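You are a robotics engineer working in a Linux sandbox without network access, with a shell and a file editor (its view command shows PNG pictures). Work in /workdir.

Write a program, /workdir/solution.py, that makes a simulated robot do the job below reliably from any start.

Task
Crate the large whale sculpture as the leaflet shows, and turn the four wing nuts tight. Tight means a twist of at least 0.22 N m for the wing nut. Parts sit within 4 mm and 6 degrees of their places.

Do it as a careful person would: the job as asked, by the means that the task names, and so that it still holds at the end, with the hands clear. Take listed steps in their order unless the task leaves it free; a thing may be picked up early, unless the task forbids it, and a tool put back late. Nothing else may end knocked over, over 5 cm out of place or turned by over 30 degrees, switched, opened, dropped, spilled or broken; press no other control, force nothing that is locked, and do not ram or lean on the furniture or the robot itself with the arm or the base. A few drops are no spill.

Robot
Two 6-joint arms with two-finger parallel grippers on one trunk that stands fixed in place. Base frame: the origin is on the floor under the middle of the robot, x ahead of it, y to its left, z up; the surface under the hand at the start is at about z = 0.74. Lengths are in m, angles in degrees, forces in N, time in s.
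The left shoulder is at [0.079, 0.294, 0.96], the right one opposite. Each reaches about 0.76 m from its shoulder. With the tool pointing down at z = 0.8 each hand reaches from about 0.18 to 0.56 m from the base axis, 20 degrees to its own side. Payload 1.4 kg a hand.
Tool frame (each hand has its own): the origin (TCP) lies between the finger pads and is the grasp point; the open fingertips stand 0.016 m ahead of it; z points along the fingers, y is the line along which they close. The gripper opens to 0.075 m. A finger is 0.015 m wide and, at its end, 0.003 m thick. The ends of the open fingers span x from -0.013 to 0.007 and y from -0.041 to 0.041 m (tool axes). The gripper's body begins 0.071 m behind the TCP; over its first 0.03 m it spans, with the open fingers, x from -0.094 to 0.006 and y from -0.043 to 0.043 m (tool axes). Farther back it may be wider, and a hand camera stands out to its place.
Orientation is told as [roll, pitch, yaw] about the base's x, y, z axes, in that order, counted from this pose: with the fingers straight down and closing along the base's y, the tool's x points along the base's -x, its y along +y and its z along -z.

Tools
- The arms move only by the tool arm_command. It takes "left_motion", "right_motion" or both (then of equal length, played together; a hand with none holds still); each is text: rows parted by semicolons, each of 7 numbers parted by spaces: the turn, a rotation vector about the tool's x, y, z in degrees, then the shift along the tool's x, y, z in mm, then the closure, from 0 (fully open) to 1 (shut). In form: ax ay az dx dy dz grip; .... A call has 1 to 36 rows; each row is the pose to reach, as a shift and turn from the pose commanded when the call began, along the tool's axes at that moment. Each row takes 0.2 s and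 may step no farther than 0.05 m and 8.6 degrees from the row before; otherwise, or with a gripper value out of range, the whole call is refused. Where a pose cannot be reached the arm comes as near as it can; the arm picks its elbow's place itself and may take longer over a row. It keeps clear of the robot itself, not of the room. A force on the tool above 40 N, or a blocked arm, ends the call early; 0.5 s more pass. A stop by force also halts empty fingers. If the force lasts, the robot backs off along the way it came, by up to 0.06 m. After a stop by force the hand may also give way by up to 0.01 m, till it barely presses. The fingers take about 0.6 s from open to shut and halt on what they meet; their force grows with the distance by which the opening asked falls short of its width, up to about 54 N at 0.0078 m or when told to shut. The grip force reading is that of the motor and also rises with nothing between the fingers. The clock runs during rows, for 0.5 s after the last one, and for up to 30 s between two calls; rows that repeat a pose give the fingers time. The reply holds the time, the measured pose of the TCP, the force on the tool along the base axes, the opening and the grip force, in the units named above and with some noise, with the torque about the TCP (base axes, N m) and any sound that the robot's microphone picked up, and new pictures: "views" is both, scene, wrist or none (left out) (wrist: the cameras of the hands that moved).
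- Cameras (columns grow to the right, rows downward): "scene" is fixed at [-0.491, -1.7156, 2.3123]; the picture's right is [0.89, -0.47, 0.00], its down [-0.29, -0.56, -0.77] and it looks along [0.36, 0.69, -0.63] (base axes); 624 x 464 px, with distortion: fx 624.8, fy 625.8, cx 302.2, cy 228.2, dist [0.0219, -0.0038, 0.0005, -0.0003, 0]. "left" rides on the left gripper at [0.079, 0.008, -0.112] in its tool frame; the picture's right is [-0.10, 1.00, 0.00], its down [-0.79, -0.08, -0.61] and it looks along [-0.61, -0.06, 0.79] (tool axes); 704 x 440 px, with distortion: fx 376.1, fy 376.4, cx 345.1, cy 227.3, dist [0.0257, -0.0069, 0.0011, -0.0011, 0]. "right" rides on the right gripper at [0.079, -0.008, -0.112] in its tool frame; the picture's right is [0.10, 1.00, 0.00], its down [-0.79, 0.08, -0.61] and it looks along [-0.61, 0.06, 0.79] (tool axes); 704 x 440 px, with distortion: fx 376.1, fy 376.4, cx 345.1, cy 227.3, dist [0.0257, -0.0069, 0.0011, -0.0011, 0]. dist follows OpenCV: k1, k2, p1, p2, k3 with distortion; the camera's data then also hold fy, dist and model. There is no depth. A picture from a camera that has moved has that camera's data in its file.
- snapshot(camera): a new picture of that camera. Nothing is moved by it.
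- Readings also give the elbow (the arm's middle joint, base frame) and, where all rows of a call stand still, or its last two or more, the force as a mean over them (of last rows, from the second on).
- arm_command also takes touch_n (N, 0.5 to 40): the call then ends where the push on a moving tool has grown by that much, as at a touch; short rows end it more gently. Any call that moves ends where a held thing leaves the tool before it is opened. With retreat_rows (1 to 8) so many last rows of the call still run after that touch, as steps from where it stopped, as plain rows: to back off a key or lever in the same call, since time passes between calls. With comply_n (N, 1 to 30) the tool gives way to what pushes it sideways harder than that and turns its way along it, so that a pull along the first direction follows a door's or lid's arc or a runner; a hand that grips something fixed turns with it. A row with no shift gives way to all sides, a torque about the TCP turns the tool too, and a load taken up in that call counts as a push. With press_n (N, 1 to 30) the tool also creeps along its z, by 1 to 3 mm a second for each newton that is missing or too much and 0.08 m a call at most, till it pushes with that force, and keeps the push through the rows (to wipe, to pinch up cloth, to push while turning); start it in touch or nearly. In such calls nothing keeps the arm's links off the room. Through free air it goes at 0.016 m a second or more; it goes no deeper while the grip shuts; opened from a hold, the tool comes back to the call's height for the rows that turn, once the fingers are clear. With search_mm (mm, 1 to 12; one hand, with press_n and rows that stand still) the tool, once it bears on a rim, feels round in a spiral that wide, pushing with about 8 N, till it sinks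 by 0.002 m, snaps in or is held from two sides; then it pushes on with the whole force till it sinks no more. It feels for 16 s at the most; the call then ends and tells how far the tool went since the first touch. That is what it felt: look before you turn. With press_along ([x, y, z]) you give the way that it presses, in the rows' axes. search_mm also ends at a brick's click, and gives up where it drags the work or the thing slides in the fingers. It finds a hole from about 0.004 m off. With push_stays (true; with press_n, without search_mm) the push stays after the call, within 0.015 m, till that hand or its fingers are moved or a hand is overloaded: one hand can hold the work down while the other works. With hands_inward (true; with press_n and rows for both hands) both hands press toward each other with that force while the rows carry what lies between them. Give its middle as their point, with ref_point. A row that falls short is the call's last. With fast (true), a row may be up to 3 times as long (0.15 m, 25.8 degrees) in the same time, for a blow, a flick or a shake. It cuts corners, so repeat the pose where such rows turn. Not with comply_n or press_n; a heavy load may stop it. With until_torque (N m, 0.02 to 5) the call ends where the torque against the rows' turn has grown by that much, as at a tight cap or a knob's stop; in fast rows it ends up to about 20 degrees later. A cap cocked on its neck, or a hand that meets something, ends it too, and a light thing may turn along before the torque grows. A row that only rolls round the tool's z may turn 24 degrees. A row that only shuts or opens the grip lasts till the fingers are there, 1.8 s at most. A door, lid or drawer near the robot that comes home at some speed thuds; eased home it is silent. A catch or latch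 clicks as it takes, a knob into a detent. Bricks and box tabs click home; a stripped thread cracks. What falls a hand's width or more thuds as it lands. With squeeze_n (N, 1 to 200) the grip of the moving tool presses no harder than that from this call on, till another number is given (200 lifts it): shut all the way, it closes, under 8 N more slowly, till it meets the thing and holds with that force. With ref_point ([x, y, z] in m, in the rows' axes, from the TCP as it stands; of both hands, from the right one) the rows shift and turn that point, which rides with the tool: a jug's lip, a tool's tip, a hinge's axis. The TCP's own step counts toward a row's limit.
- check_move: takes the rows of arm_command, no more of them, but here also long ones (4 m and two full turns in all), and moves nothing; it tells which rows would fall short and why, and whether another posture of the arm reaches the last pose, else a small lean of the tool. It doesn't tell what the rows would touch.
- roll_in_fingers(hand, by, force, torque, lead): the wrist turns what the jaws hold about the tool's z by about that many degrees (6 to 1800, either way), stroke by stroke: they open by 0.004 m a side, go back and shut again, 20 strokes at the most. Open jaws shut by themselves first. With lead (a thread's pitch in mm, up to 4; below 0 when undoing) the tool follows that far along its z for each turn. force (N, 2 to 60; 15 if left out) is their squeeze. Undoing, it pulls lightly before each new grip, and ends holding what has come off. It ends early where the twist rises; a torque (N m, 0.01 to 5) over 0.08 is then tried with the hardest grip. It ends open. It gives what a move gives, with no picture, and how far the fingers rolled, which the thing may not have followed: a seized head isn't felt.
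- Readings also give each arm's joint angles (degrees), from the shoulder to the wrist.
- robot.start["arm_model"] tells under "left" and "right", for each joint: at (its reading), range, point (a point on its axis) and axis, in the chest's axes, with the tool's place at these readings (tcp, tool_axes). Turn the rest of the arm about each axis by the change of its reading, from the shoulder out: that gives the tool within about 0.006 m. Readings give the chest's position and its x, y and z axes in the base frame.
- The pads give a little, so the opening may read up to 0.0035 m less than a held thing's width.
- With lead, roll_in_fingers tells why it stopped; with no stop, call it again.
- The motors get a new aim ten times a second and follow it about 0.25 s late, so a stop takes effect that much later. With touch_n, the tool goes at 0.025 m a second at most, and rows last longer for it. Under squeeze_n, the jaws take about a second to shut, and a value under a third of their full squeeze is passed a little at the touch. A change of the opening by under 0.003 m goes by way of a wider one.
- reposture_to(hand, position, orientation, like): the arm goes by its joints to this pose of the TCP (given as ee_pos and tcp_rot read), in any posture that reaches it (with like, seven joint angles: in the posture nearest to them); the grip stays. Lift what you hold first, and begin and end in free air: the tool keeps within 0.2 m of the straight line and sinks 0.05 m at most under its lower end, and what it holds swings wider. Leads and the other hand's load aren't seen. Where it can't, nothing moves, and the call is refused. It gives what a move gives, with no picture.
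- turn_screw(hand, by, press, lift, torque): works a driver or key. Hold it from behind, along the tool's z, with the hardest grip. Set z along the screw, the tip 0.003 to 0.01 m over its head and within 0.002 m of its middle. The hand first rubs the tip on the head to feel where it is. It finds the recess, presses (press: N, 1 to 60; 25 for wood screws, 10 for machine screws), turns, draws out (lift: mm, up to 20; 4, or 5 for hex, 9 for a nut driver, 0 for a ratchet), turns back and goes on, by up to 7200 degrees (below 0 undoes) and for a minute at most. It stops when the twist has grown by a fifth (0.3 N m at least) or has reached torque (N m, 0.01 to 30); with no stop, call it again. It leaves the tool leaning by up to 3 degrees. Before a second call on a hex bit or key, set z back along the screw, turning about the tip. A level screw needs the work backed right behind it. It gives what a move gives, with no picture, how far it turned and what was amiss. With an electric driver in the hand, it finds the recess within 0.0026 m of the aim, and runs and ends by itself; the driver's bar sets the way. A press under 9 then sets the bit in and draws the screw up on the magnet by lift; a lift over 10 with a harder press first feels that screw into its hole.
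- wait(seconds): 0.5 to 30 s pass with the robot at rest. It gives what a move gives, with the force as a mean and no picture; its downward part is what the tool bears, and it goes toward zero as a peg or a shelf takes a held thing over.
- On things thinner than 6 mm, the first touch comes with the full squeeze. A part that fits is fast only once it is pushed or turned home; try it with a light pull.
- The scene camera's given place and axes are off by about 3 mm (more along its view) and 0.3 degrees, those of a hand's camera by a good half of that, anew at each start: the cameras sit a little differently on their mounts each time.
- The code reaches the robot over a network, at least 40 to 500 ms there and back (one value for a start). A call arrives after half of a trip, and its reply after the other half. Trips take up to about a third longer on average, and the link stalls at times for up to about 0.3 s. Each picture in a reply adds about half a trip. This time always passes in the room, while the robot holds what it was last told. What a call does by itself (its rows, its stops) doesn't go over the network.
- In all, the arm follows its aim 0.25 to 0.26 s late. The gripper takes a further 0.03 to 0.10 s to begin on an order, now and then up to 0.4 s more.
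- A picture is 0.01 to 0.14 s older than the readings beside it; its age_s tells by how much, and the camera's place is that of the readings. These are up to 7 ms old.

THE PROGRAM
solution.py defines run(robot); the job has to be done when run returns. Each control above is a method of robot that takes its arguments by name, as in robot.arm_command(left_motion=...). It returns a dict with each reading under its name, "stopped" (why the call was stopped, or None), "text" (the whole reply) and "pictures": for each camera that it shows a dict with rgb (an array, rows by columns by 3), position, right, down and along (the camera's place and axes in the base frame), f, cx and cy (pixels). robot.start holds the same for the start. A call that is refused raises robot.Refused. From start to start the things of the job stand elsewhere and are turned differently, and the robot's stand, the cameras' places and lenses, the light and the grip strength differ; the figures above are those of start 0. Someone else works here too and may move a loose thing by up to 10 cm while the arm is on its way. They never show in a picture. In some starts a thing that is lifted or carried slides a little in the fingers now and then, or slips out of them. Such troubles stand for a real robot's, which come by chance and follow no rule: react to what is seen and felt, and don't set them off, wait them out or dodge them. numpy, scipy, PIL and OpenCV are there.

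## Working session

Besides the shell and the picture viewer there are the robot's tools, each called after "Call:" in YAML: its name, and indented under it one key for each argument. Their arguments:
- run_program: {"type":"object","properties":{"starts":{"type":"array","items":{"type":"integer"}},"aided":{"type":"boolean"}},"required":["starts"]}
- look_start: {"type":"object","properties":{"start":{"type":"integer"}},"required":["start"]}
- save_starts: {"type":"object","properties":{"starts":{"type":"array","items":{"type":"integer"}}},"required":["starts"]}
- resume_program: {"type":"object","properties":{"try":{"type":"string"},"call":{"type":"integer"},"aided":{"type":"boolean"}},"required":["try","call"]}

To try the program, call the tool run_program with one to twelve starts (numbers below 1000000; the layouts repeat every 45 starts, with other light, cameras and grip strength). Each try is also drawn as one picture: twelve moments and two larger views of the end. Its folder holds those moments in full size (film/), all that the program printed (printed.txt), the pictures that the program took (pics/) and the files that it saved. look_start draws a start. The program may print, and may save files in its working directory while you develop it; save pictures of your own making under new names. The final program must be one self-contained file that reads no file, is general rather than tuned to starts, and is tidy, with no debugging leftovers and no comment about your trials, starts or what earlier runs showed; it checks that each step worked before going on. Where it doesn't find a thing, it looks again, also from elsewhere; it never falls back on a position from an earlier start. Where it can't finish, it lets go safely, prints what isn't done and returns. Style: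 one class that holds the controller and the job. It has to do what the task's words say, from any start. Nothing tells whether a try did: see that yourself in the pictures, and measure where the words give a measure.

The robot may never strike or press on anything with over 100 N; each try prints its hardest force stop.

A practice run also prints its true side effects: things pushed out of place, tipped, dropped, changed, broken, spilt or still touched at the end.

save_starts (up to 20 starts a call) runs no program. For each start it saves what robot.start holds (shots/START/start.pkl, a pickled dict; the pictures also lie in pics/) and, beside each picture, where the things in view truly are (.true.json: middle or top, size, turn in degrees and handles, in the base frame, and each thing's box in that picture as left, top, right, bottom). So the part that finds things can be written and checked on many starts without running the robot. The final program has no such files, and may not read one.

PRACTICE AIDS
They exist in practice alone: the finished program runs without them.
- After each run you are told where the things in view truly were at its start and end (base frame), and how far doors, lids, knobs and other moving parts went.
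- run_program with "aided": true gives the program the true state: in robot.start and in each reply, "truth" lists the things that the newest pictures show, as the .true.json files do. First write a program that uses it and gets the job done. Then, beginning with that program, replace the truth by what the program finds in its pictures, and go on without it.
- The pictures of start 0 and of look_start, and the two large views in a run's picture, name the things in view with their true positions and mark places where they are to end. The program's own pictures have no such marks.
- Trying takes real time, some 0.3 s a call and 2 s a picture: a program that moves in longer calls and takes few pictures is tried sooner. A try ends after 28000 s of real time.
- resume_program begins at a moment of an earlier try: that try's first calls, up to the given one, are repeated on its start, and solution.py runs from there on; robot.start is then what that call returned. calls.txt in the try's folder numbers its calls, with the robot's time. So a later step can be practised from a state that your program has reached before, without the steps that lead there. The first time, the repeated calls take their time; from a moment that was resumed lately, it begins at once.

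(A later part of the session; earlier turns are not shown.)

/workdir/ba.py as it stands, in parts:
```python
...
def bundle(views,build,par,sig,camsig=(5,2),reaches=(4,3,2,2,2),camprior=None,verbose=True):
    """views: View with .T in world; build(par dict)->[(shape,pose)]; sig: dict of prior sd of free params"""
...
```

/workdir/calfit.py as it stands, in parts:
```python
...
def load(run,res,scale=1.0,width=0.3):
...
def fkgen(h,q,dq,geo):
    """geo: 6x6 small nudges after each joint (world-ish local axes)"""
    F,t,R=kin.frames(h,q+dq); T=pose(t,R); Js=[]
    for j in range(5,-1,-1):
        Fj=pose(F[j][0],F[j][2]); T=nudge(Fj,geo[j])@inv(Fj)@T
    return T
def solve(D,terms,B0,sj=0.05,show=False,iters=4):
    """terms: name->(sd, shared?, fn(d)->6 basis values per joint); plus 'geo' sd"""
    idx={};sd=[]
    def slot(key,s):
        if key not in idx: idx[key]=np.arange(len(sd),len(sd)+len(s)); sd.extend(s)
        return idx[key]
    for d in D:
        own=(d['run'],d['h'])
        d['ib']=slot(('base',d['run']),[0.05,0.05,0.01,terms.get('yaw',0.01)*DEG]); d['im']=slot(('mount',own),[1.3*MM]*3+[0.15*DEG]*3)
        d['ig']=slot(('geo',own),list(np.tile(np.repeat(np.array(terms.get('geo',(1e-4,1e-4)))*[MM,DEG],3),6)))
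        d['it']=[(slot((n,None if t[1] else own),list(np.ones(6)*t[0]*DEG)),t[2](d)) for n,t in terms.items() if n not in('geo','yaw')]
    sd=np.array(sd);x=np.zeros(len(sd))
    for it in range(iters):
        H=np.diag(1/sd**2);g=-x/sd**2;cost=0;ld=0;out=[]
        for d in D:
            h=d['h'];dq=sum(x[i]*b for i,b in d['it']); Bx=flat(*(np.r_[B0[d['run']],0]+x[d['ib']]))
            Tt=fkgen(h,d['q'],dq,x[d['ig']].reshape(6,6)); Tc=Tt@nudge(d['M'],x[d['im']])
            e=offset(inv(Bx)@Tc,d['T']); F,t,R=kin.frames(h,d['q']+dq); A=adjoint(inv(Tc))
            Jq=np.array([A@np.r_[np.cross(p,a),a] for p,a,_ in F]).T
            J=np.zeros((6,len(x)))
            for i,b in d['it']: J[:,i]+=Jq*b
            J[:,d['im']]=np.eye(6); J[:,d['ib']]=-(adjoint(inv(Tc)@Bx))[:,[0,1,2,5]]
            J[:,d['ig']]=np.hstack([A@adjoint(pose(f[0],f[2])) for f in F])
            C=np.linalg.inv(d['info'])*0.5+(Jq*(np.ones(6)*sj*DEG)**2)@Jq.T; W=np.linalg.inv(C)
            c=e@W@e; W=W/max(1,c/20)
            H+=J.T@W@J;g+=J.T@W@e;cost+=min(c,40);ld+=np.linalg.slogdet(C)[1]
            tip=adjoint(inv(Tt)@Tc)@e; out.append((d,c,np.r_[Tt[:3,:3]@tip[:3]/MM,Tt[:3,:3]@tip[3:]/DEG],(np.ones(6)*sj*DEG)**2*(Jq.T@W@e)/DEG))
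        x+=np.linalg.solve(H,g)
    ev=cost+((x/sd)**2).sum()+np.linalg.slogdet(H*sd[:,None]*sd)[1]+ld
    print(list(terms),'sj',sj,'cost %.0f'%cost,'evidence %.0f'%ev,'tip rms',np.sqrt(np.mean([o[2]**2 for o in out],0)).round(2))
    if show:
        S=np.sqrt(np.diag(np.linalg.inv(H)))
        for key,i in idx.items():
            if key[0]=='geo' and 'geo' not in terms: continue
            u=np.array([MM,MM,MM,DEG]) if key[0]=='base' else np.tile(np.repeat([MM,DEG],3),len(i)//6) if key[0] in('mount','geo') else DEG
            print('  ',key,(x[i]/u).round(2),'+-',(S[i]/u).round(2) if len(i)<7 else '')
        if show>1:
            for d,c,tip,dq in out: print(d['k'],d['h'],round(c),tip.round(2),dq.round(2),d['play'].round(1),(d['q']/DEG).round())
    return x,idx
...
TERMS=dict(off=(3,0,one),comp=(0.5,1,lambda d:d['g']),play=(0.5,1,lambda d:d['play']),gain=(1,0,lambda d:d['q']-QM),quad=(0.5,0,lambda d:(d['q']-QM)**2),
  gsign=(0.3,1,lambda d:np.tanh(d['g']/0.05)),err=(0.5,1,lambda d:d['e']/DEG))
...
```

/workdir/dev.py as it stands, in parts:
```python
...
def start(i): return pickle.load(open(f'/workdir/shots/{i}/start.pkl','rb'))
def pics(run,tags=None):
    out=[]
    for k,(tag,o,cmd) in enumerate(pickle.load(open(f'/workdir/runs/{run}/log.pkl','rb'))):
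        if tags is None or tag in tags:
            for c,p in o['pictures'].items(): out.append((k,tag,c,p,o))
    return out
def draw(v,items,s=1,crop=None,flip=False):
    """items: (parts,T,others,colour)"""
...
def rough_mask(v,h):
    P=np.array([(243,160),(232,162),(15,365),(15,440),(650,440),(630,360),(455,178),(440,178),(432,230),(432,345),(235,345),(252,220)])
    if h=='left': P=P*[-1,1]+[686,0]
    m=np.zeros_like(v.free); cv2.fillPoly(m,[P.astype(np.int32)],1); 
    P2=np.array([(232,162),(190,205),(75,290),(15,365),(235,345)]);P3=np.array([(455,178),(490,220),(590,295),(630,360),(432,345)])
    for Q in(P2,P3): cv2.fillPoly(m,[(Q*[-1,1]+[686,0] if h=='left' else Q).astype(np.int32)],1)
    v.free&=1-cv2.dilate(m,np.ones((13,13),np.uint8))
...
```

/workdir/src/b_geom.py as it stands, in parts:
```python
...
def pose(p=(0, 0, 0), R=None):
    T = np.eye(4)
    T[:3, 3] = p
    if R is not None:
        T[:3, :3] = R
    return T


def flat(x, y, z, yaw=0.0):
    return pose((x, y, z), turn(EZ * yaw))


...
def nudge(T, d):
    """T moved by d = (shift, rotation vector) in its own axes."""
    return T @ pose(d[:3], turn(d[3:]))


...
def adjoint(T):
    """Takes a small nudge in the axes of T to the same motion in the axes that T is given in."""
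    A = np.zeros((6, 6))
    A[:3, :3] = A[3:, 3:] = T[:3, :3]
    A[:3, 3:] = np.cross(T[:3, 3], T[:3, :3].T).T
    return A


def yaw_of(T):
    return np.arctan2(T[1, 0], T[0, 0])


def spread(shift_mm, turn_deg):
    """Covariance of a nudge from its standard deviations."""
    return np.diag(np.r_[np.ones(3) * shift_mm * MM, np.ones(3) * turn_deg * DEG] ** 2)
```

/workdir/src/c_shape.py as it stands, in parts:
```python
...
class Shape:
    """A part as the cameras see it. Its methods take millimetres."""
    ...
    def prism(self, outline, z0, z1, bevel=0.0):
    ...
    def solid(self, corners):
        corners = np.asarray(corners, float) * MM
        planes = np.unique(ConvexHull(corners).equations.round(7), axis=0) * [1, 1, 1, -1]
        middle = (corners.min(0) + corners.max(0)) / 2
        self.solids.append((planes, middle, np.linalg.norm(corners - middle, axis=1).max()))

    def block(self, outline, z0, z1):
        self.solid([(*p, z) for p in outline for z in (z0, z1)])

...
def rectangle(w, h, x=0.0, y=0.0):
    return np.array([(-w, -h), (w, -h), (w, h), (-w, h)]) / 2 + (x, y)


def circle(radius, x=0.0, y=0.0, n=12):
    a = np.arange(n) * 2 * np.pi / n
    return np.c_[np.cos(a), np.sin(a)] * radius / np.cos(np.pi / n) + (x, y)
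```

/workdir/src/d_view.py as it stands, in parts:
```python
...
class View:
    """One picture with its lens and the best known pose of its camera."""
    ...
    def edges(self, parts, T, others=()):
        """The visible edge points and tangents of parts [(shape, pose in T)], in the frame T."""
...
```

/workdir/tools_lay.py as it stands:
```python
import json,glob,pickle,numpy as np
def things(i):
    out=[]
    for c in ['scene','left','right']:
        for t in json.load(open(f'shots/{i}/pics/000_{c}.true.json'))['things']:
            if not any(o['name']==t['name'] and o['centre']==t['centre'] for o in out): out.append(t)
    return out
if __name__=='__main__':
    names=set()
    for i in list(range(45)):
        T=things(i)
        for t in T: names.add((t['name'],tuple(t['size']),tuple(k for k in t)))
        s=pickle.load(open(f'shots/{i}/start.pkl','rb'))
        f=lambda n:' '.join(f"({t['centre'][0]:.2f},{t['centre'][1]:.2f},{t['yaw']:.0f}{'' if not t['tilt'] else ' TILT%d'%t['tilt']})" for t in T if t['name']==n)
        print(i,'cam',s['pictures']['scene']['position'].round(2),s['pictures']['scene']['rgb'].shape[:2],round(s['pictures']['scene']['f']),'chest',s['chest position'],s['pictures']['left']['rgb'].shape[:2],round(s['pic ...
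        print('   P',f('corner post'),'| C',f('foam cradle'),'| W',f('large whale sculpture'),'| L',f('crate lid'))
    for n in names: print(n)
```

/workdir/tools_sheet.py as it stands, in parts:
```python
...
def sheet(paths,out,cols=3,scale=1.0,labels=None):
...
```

```bash
cd /workdir; cat >> calfit.py <<'E'
def predict(D,terms,x,idx):
    for d in D:
        own=(d['run'],d['h'])
        dq=sum(x[idx[(n,None if t[1] else own)]]*t[2](d) for n,t in terms.items() if n not in('geo','yaw'))
        d['Tc']=fkgen(d['h'],d['q'],dq,x[idx[('geo',own)]].reshape(6,6))@nudge(d['M'],x[idx[('mount',own)]])
E
cat > t_parts0.py <<'E'
from calfit import *
res,par=pickle.load(open('tmp/base1.pkl','rb'))
D=load('007_start7',res,1.0065); B0={'007_start7':[0.463,-0.015,0.762]}
terms={**{n:TERMS[n] for n in ['off','play','comp','gsign']},'yaw':3,'geo':(1,0.1)}
x,idx=solve(D,terms,B0,sj=0.03,show=1)
P=[p for p in pics('007_start7') if p[0]>0]
A=load('007_start7',{p[0]:(np.eye(4),None) for p in P}); predict(A,terms,x,idx)
pickle.dump(({d['k']:d['Tc'] for d in A},flat(*(np.r_[B0['007_start7'],0]+x[idx[('base','007_start7')]]))),open('tmp/cams7.pkl','wb'))
cams={d['k']:d['Tc'] for d in A}
def box(*s):
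    S=Shape(); S.prism(rectangle(s[0],s[1]),0,s[2]); S.block(rectangle(s[0],s[1]),0,s[2]); return S
from tools_lay import things
parts=[(box(*np.array(t['size'])*1000),flat(*t['centre'][:2],t['foot_top_z'][0],t['yaw']*DEG)) for t in things(7)]
ims=[]
for k,tag,h,p,o in P:
    if k in(24,26,47,66,85,88,97,3,29):
        v=View(p);rough_mask(v,h);v.T=cams[k]; ims.append(draw(v,[(parts,np.eye(4),(),(255,0,255))],flip=True)[130:])
sheet(ims,'tmp/a.png',3,0.95)
E
python3 t_parts0.py
```

```text
['off', 'play', 'comp', 'gsign', 'yaw', 'geo'] sj 0.03 cost 119 evidence -2390 tip rms [0.35 0.2  0.36 0.04 0.06 0.07]
   ('base', '007_start7') [ -4.1  -14.26   6.14  -2.17] +- [0.56 1.16 1.45 0.12]
   ('mount', ('007_start7', 'right')) [-0.03 -0.46 -1.   -0.04 -0.04 -0.05] +- [0.83 0.89 0.95 0.08 0.11 0.13]
   ('geo', ('007_start7', 'right')) [ 0.24 -0.2  -0.24 -0.    0.   -0.   -0.01 -0.2  -0.36 -0.1  -0.   -0.11  0.   -0.2  -0.32  0.05 -0.   -0.01 -0.59 -0.2   0.07  0.    0.   -0.01 -0.59 -0.3  -2.14 -0.
 -0.   -0.05  0.52 -0.3   0.08  0.03 -0.    0.01] +- 
   ('off', ('007_start7', 'right')) [-2.63 -0.57 -0.04  2.99 -0.92 -4.47] +- [0.19 0.47 0.87 0.42 0.19 0.22]
   ('play', None) [0.11 0.06 0.03 0.02 0.03 0.02] +- [0.01 0.01 0.02 0.02 0.01 0.01]
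   ('comp', None) [ 0.    0.04  0.02  0.39 -0.09  0.  ] +- [0.5  0.01 0.13 0.15 0.25 0.5 ]
   ('gsign', None) [ 0.   -0.01 -0.01  0.09  0.15  0.  ] +- [0.3  0.3  0.3  0.27 0.03 0.05]
   ('mount', ('007_start7', 'left')) [ 0.11 -0.09 -2.36 -0.04  0.08  0.06] +- [0.83 0.89 0.94 0.08 0.11 0.13]
   ('geo', ('007_start7', 'left')) [ 0.38 -0.06  0.18  0.04 -0.   -0.    0.01 -0.06  0.3  -0.03 -0.    0.09 -0.   -0.06  0.13 -0.1  -0.    0.03 -0.1  -0.06 -0.02  0.   -0.    0.02 -0.1   1.07 -2.19  0.
 -0.   -0.15  0.88  1.07  0.14 -0.05 -0.    0.01] +- 
   ('off', ('007_start7', 'left')) [ 1.73 -0.35 -0.62 -1.77 -0.55 -0.52] +- [0.2  0.47 0.87 0.44 0.2  0.22]
```

View /workdir/tmp/a.png

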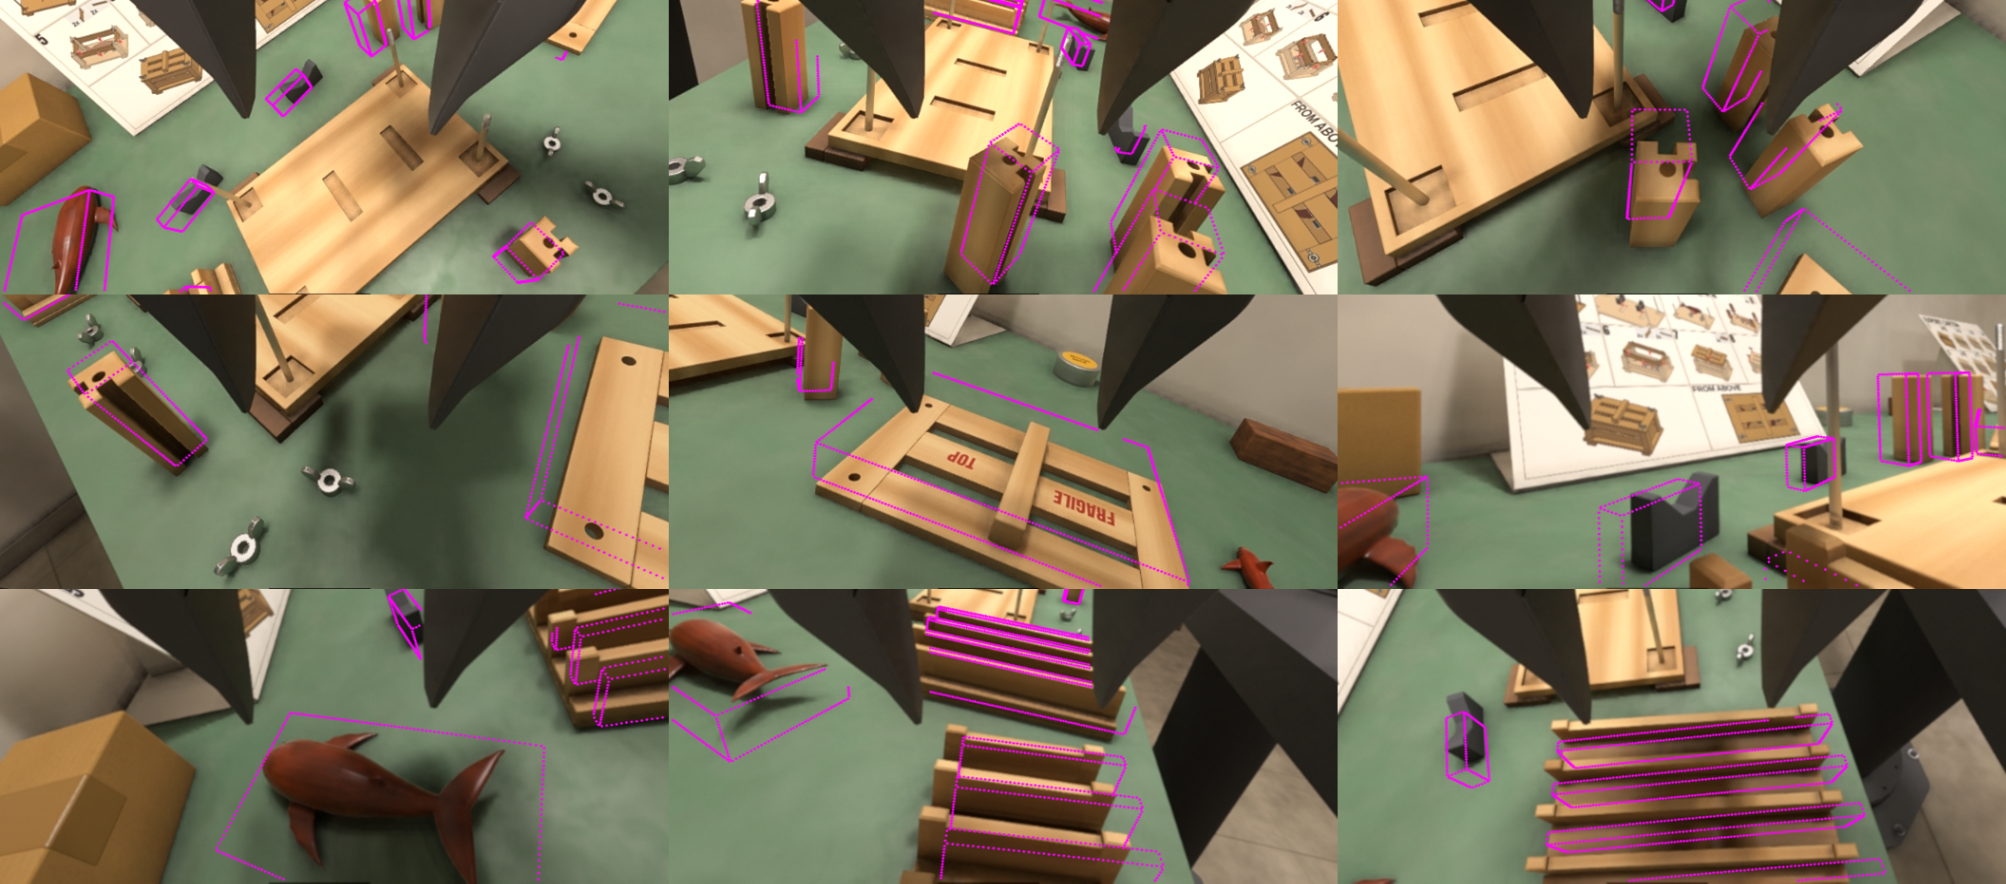

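```bash
cd /workdir; python3 - <<'E'
s=open('calfit.py').read()
s=s.replace("""        d['it']=""","""        if 'root' in terms:
            for j,v in enumerate(terms['root']): sd[d['ig'][j]]=v*(MM if j<3 else DEG)
        if 'tool' in terms:
            for j,v in enumerate(terms['tool']): sd[d['ig'][30+j]]=v*(MM if j<3 else DEG)
        d['it']=""").replace("not in('geo','yaw')","not in('geo','yaw','root','tool')").replace("[0.05,0.05,0.01,terms","[1e-5,1e-5,1e-5,terms")
open('calfit.py','w').write(s)
E
cat > t_parts0.py <<'E'
from calfit import *
import t_base2
res,par=pickle.load(open('tmp/base1.pkl','rb'))
par={k:v*1.0065 for k,v in par.items()}
v=View(start(7)['pictures']['scene']); S=t_base2.base(par)
f=v.fit(S,flat(0.463,-0.018,0.762),spread([10,10,1],[0.01,0.01,2])); print(f.T,f.share,yaw_of(f.T)/DEG)
D=load('007_start7',res,1.0065); B0={'007_start7':[f.T[0,3],f.T[1,3],0.762]}
base={n:TERMS[n] for n in ['off','play','comp','gsign']}
for extra in ({'root':[15]*3+[1e-3]*3},{'root':[15]*3+[1]*3},{'root':[15]*3+[1e-3]*3,'tool':[4]*3+[1e-3]*3},{'root':[15]*3+[1e-3]*3,'tool':[4]*3+[1]*3},{'root':[15]*3+[1e-3]*3,'geo':(2,1e-3)},{'root':[15]*3+[1]*3,'geo':(2,0.1),'tool':[4]*3+[1]*3}):
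    terms={**base,**extra}; print(extra)
    x,idx=solve(D,terms,B0,sj=0.03,show=0)
x,idx=solve(D,terms,B0,sj=0.03,show=1)
P=[p for p in pics('007_start7') if p[0]>0]
A=load('007_start7',{p[0]:(np.eye(4),None) for p in P}); predict(A,terms,x,idx)
cams={d['k']:d['Tc'] for d in A}
pickle.dump((cams,flat(*B0['007_start7'],0)),open('tmp/cams7.pkl','wb'))
def box(*s):
    S=Shape(); S.prism(rectangle(s[0],s[1]),0,s[2]); S.block(rectangle(s[0],s[1]),0,s[2]); return S
from tools_lay import things
parts=[(box(*np.array(t['size'])*1000),flat(*t['centre'][:2],t['foot_top_z'][0],t['yaw']*DEG)) for t in things(7)]
ims=[]
for k,tag,h,p,o in P:
    if k in(24,26,47,66,85,88,97,3,29):
        v=View(p);rough_mask(v,h);v.T=cams[k]; ims.append(draw(v,[(parts,np.eye(4),(),(255,0,255))],flip=True)[130:])
sheet(ims,'tmp/a.png',3,0.95)
E
sed -i "s/not in('geo','yaw'))/not in('geo','yaw','root','tool'))/; s/if key\[0\]=='geo' and 'geo' not in terms: continue/pass/" calfit.py; python3 t_parts0.py
```

```text
[[ 1.      0.0027 -0.      0.4633]
 [-0.0027  1.      0.     -0.0208]
 [ 0.     -0.      1.      0.762 ]
 [ 0.      0.      0.      1.    ]] 0.9837565507089184 -0.1567150555476727
{'root': [15, 15, 15, 0.001, 0.001, 0.001]}
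['off', 'play', 'comp', 'gsign', 'root'] sj 0.03 cost 935 evidence -1606 tip rms [1.05 1.4  0.77 0.17 0.17 0.1 ]
{'root': [15, 15, 15, 1, 1, 1]}
['off', 'play', 'comp', 'gsign', 'root'] sj 0.03 cost 908 evidence -1623 tip rms [1.02 1.39 0.77 0.18 0.18 0.09]
{'root': [15, 15, 15, 0.001, 0.001, 0.001], 'tool': [4, 4, 4, 0.001, 0.001, 0.001]}
['off', 'play', 'comp', 'gsign', 'root', 'tool'] sj 0.03 cost 956 evidence -1596 tip rms [1.17 1.26 0.8  0.16 0.18 0.09]
{'root': [15, 15, 15, 0.001, 0.001, 0.001], 'tool': [4, 4, 4, 1, 1, 1]}
['off', 'play', 'comp', 'gsign', 'root', 'tool'] sj 0.03 cost 968 evidence -1574 tip rms [1.18 1.27 0.81 0.16 0.18 0.09]
{'root': [15, 15, 15, 0.001, 0.001, 0.001], 'geo': (2, 0.001)}
['off', 'play', 'comp', 'gsign', 'root', 'geo'] sj 0.03 cost 739 evidence -1761 tip rms [1.06 1.2  0.88 0.13 0.16 0.09]
{'root': [15, 15, 15, 1, 1, 1], 'geo': (2, 0.1), 'tool': [4, 4, 4, 1, 1, 1]}
['off', 'play', 'comp', 'gsign', 'root', 'geo', 'tool'] sj 0.03 cost 673 evidence -1776 tip rms [0.98 1.09 0.81 0.14 0.18 0.08]
['off', 'play', 'comp', 'gsign', 'root', 'geo', 'tool'] sj 0.03 cost 673 evidence -1776 tip rms [0.98 1.09 0.81 0.14 0.18 0.08]
   ('base', '007_start7') [-0.    0.   -0.   -0.03] +- [0.01 0.01 0.01 0.01]
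   ('mount', ('007_start7', 'right')) [-0.07 -0.56  0.46 -0.05  0.04  0.02] +- [1.24 1.24 1.24 0.15 0.15 0.15]
   ('geo', ('007_start7', 'right')) [ 5.94 -1.56 -1.27  0.42  0.01 -0.14 -0.04 -0.03 -1.36 -0.13  0.   -0.2  -0.07 -0.03 -0.68  0.09  0.   -0.04 -1.42 -0.03 -3.13 -0.    0.    0.19 -1.42  0.89  1.13 -0.
 -0.01 -0.16  1.6   3.55  1.47  0.01 -0.58  0.12] +- 
   ('off', ('007_start7', 'right')) [-1.3   0.09  0.55  2.85 -0.68 -5.2 ] +- [0.96 1.12 1.18 0.59 0.22 0.97]
   ('play', None) [ 0.12  0.03 -0.03 -0.03  0.05  0.03] +- [0.01 0.02 0.02 0.02 0.01 0.01]
   ('comp', None) [ 0.   -0.   -0.09  0.75 -0.39  0.01] +- [0.5  0.02 0.17 0.2  0.29 0.5 ]
   ('gsign', None) [ 0.    0.01 -0.   -0.23  0.17  0.05] +- [0.3  0.3  0.3  0.28 0.04 0.05]
   ('mount', ('007_start7', 'left')) [-0.12  0.07 -0.41 -0.02 -0.04  0.01] +- [1.24 1.24 1.24 0.15 0.15 0.15]
   ('geo', ('007_start7', 'left')) [-5.58 -2.32  1.36  0.18  0.07 -0.    0.16 -0.04  1.01 -0.1   0.   -0.1   0.06 -0.04 -0.14 -0.05 -0.    0.07  1.03 -0.04  9.47  0.   -0.    0.11  1.03  0.99 -4.61  0.
  0.   -0.17  2.09  3.94 -1.01 -0.33  0.02  0.01] +- 
   ('off', ('007_start7', 'left')) [ 0.02  0.65 -1.04 -1.3  -0.49  0.2 ] +- [0.96 1.11 1.13 0.62 0.23 0.97]
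```

View /workdir/tmp/a.png

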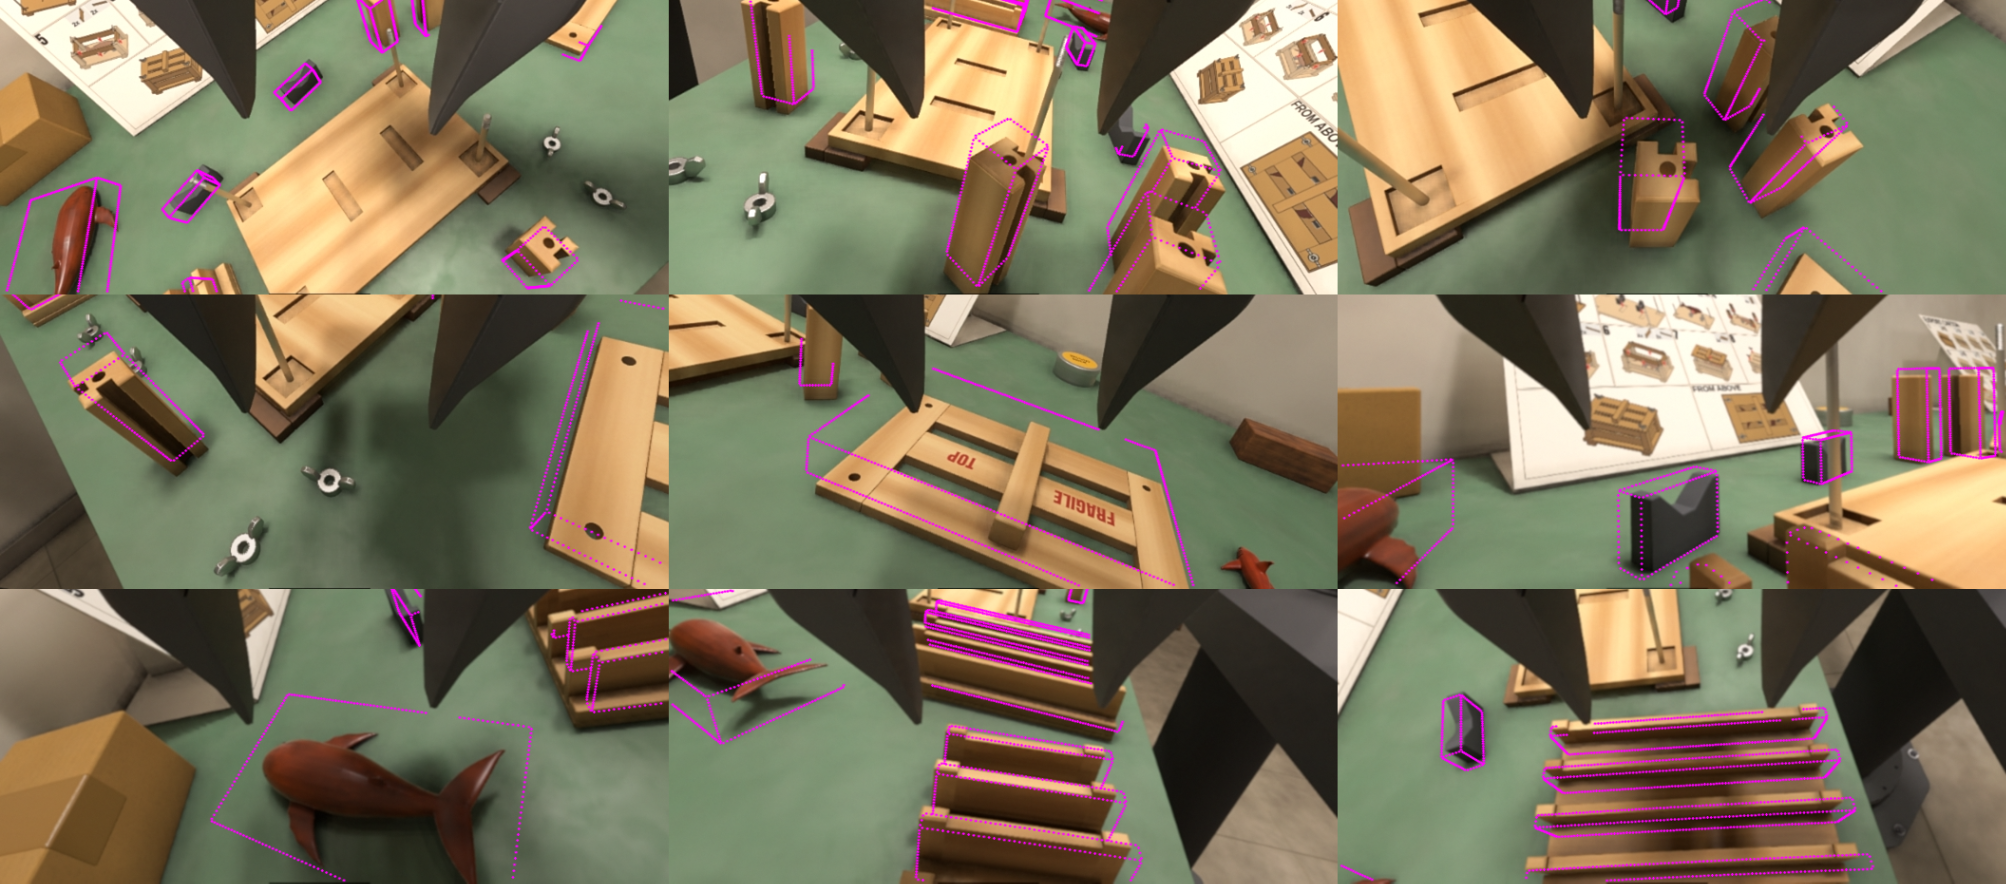

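```bash
cd /workdir; python3 - <<'E'
s=open('calfit.py').read()
s=s.replace("Fj=pose(F[j][0],F[j][2]); T=","Fj=pose(F[j][0],F[j][2] if j else None); T=").replace("[A@adjoint(pose(f[0],f[2])) for f in F]","[A@adjoint(pose(f[0],f[2] if j else None)) for j,f in enumerate(F)]")
open('calfit.py','w').write(s)
E
sed -i 's/0.762/0.768/g' t_parts0.py; python3 t_parts0.py
```

```text
[[ 1.      0.0024  0.      0.4619]
 [-0.0024  1.      0.     -0.0207]
 [-0.     -0.      1.      0.7678]
 [ 0.      0.      0.      1.    ]] 0.9865449833618688 -0.13712371732439504
{'root': [15, 15, 15, 0.001, 0.001, 0.001]}
['off', 'play', 'comp', 'gsign', 'root'] sj 0.03 cost 228 evidence -2323 tip rms [0.47 0.28 0.64 0.06 0.07 0.08]
{'root': [15, 15, 15, 1, 1, 1]}
['off', 'play', 'comp', 'gsign', 'root'] sj 0.03 cost 133 evidence -2401 tip rms [0.34 0.25 0.31 0.04 0.05 0.08]
{'root': [15, 15, 15, 0.001, 0.001, 0.001], 'tool': [4, 4, 4, 0.001, 0.001, 0.001]}
['off', 'play', 'comp', 'gsign', 'root', 'tool'] sj 0.03 cost 226 evidence -2323 tip rms [0.48 0.27 0.64 0.06 0.07 0.08]
{'root': [15, 15, 15, 0.001, 0.001, 0.001], 'tool': [4, 4, 4, 1, 1, 1]}
['off', 'play', 'comp', 'gsign', 'root', 'tool'] sj 0.03 cost 226 evidence -2309 tip rms [0.48 0.27 0.64 0.06 0.07 0.08]
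{'root': [15, 15, 15, 0.001, 0.001, 0.001], 'geo': (2, 0.001)}
['off', 'play', 'comp', 'gsign', 'root', 'geo'] sj 0.03 cost 145 evidence -2376 tip rms [0.38 0.26 0.35 0.05 0.06 0.08]
{'root': [15, 15, 15, 1, 1, 1], 'geo': (2, 0.1), 'tool': [4, 4, 4, 1, 1, 1]}
['off', 'play', 'comp', 'gsign', 'root', 'geo', 'tool'] sj 0.03 cost 109 evidence -2366 tip rms [0.31 0.22 0.29 0.04 0.05 0.07]
['off', 'play', 'comp', 'gsign', 'root', 'geo', 'tool'] sj 0.03 cost 109 evidence -2366 tip rms [0.31 0.22 0.29 0.04 0.05 0.07]
   ('base', '007_start7') [-0.  0.  0. -0.] +- [0.01 0.01 0.01 0.01]
   ('mount', ('007_start7', 'right')) [-0.   -0.15 -0.24 -0.05  0.03  0.01] +- [1.24 1.24 1.25 0.15 0.15 0.15]
   ('geo', ('007_start7', 'right')) [14.07 -6.78 -1.02 -0.22 -0.18 -0.04 -0.06 -0.24 -0.3  -0.09 -0.   -0.07 -0.19 -0.24 -0.46 -0.    0.    0.04 -0.84 -0.24  0.   -0.    0.   -0.03 -0.84 -0.23 -0.92 -0.
 -0.   -0.03  1.22 -0.9   0.13  0.11 -0.43  0.01] +- 
   ('off', ('007_start7', 'right')) [-0.34 -0.57  0.04  2.99 -1.07 -3.83] +- [0.96 0.61 1.06 0.58 0.19 0.97]
   ('play', None) [0.11 0.06 0.02 0.02 0.03 0.02] +- [0.01 0.01 0.02 0.02 0.01 0.01]
   ('comp', None) [0.   0.04 0.02 0.36 0.04 0.  ] +- [0.5  0.02 0.15 0.18 0.32 0.5 ]
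   ('gsign', None) [ 0.   -0.01 -0.01  0.1   0.14  0.  ] +- [0.3  0.3  0.3  0.27 0.03 0.05]
   ('mount', ('007_start7', 'left')) [-0.02 -0.   -0.36 -0.02 -0.01 -0.  ] +- [1.24 1.24 1.25 0.15 0.15 0.15]
   ('geo', ('007_start7', 'left')) [-9.   -5.49  0.46  0.16 -0.31  0.03  0.05 -0.06  0.21 -0.03 -0.    0.07  0.16 -0.06 -0.17 -0.06 -0.   -0.02 -0.57 -0.06  0.41  0.   -0.    0.03 -0.57  0.68 -1.01  0.
 -0.   -0.13  2.11  2.7   0.22 -0.16 -0.02 -0.01] +- 
   ('off', ('007_start7', 'left')) [-0.24 -0.16 -0.64 -1.79 -0.68 -0.21] +- [0.96 0.62 1.04 0.61 0.2  0.97]
```

View /workdir/tmp/a.png

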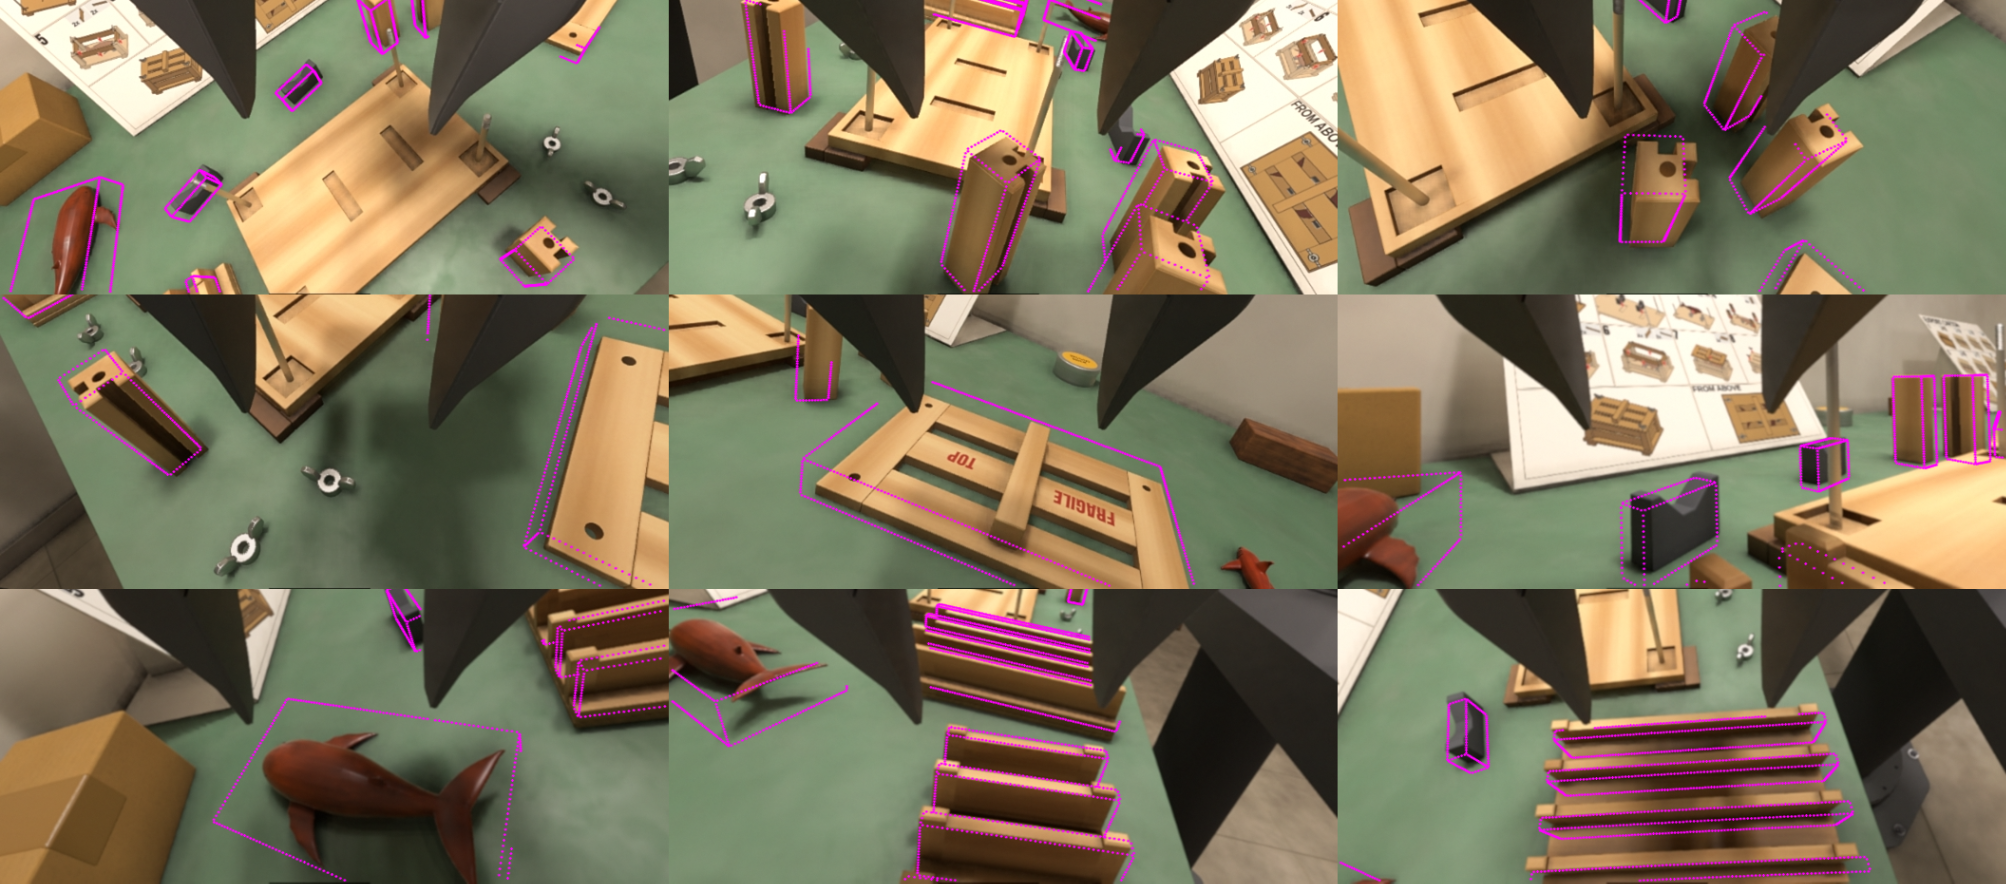

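```bash
cd /workdir; cat > t_parts1.py <<'E'
from ba import *
import t_base2
from tools_lay import things
cams,B=pickle.load(open('tmp/cams7.pkl','rb'))
bp=pickle.load(open('tmp/base1.pkl','rb'))[1]; bp={k:v*1.0065 for k,v in bp.items()}
BASE=t_base2.base(bp)[0][0]
def post(p):
    s=Shape(2); a=p['pw']/2; g=p['gw']/2; d=a-p['gd']; H=p['ph']
    O=np.array([(-a,-a),(a,-a),(a,-g),(d,-g),(d,g),(a,g),(a,a),(g,a),(g,d),(-g,d),(-g,a),(-a,a)])
    s.prism(O,0,H,bevel=p['pb']); s.rim(circle(p['hr']),H,hollow=True)
    s.block([(-a,-a),(d,-a),(d,d),(-a,d)],0,H-1)
    for R in([(d-1,-a),(a,-a),(a,-g),(d-1,-g)],[(-a,d-1),(-g,d-1),(-g,a),(-a,a)],[(g,g),(a,g),(a,a),(g,a)]): s.block(R,0,H-1)
    return s
def upright(outline,t,pitch=2.5):
    s=Shape(pitch); s.prism(outline,-t/2,t/2); R=np.array([[1,0,0],[0,0,-1],[0,1,0.]])
    for k in range(4): s.edges[:,3*k:3*k+3]=s.edges[:,3*k:3*k+3]@R.T
    return s
def slab(s,O,t): s.solid([(x,y,z) for x,z in O for y in(-t/2,t/2)])
def cradle(p):
    a=p['cl']/2;H=p['ch'];v=p['cv'];z=p['cz']
    s=upright([(-a,0),(a,0),(a,H),(v,H),(0,z),(-v,H),(-a,H)],p['ct'],2)
    for m in(1,-1): slab(s,[(-m,0),(a*m,0),(a*m,H),(v*m,H),(-m,z-1)],p['ct'])
    return s
def slat(p,L):
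    a=L/2;H=p['sh'];e=a-p['se'];lo,hi=p['slo'],p['shi']
    s=upright([(-a,0),(a,0),(a,H),(e,H),(e,hi),(-e,hi),(-e,H),(-a,H)],p['st'],3)
    slab(s,rectangle(L,hi,0,hi/2),p['st'])
    for m in(1,-1): slab(s,rectangle(p['se'],H,m*(a+e)/2,H/2),p['st'])
    return s
def rack(p,L):
    s=Shape(4); O=rectangle(L+p['rl'],p['rw']); s.prism(O,0,p['rh']); s.block(O,0,p['rh']); return s
def lid(p):
    s=Shape(4); t=p['lt']; O=rectangle(p['ll'],p['lw']); s.prism(O,0,t)
    for m in(1,-1):
        s.rim(rectangle(p['wl'],p['ww'],0,m*p['wy']),t,hollow=True)
        for n in(1,-1): s.rim(circle(p['lh'],m*p['hx'],n*p['hy'],8),t,hollow=True)
    s.block(O,0,t); Hh=rectangle(p['bw'],p['bl']); s.prism(Hh,t,p['bh']); s.block(Hh,t,p['bh'])
    return s
par=dict(pw=28,gw=9,gd=6.5,ph=95,pb=0.6,hr=3.8,cl=58,ch=36,cv=19,cz=20,ct=16,sh=44,se=13,slo=6,shi=38,st=8,L1=220,L2=110,rl=0,rw=134,rh=14,lt=8,ll=272,lw=162,wl=190,ww=22,wy=31,lh=4,hx=118,hy=63,bw=20,bl=130,bh=32,tz=740,sz=6)
TH=[t for t in things(7) if 'whale' not in t['name'] and 'nut' not in t['name']]
for i,t in enumerate(TH): par.update({f'x{i}':t['centre'][0]*1000,f'y{i}':t['centre'][1]*1000-4,f'a{i}':t['yaw']})
from functools import lru_cache
@lru_cache(64)
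def shp(name,key):
    p=dict(key)
    return {'corner post':post,'foam cradle':cradle,'long slat':lambda p:slat(p,p['L1']),'short slat':lambda p:slat(p,p['L2']),'crate lid':lid,'r1':lambda p:rack(p,220),'r2':lambda p:rack(p,110)}[name](p)
DIM=list(par)[:37]
def build(p):
    key=tuple((k,p[k]) for k in DIM); out=[(BASE,B)]
    for i,t in enumerate(TH): out.append((shp(t['name'],key),flat(p[f'x{i}']*MM,p[f'y{i}']*MM,(p['tz']+(p['sz'] if 'slat' in t['name'] else 0))*MM,p[f'a{i}']*DEG)))
    for n,r in(('long slat','r1'),('short slat','r2')):
        m=np.mean([[p[f'x{i}'],p[f'y{i}'],p[f'a{i}']] for i,t in enumerate(TH) if t['name']==n],0); out.append((shp(r,key),flat(m[0]*MM,m[1]*MM,p['tz']*MM,m[2]*DEG)))
    return out
V=[]
for k,tag,h,p,o in pics('007_start7'):
    if k>0: v=View(p);rough_mask(v,h);v.T=cams[k];v.k=k; V.append(v)
if __name__=='__main__':
    import os
    if len(sys.argv)>1:
        par,Ts=pickle.load(open('tmp/parts1.pkl','rb'))
        for v in V: v.T=Ts[v.k]
        par.update(eval(sys.argv[1]))
        par=bundle(V,build,par,{k:1 for k in par},camsig=(1,0.2),reaches=(4,3,3,2,2))
    else:
        par=bundle(V,build,par,{k:2 for k in par if k not in DIM or k=='tz'},camsig=(1,0.2),reaches=(6,5,4))
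    pickle.dump((par,{v.k:v.T for v in V}),open('tmp/parts1.pkl','wb'))
    sheet([draw(v,[(build(par),np.eye(4),(),(255,0,255))],1.4,(0,0,704,260),flip=True) for v in V if v.k in(24,26,47,66,41,88,97,89)],'tmp/a.png',2)
E
time python3 t_parts1.py
```

```text
rms 0.9915887980382966 27363.54655511436
rms 0.7500829744608548 29338.90877639375
rms 0.5986211872510401 28801.241777407435
{'tz': (740.48, 0.03), 'a0': (105.22, 0.13), 'x1': (625.81, 0.06), 'y1': (-41.43, 0.06), 'a1': (-81.6, 0.13), 'x2': (503.0, 0.05), 'y2': (-214.49, 0.05), 'a2': (-35.2, 0.16), 'x3': (307.82, 0.04), 'y3': (-108.7, 0.06), 'a3': (-179.6, 0.12), 'x4': (608.71, 0.07), 'y4': (-178.2, 0.05), 'a4': (-90.15, 0.19), 'x5': (583.31, 0.06), 'y5': (-240.92, 0.05), 'a5': (-10.68, 0.16), 'x6': (383.98, 0.13), 'y6': (279.41, 0.08), 'a6': (-2.04, 0.05), 'x7': (382.66, 0.11), 'y7': (245.18, 0.08), 'a7': (-2.09, 0.05), 'x8': (381.37, 0.1), 'y8': (210.88, 0.07), 'a8': (-2.17, 0.05), 'x9': (380.43, 0.08), 'y9': (176.73, 0.06), 'a9': (-1.95, 0.05), 'x10': (345.99, 0.2), 'y10': (484.31, 0.17), 'a10': (5.32, 0.16), 'x11': (349.73, 0.15), 'y11': (450.11, 0.13), 'a11': (5.71, 0.09), 'x12': (353.28, 0.13), 'y12': (416.13, 0.12), 'a12': (5.8, 0.09), 'x13': (357.06, 0.12), 'y13': (382.08, 0.12), 'a13': (5.97, 0.11), 'x14': (528.66, 0.1), 'y14': (-434.61, 0.1), 'a14': (103.86, 0.04)}
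real	0m14.320s
user	0m27.411s
sys	0m0.196s
```

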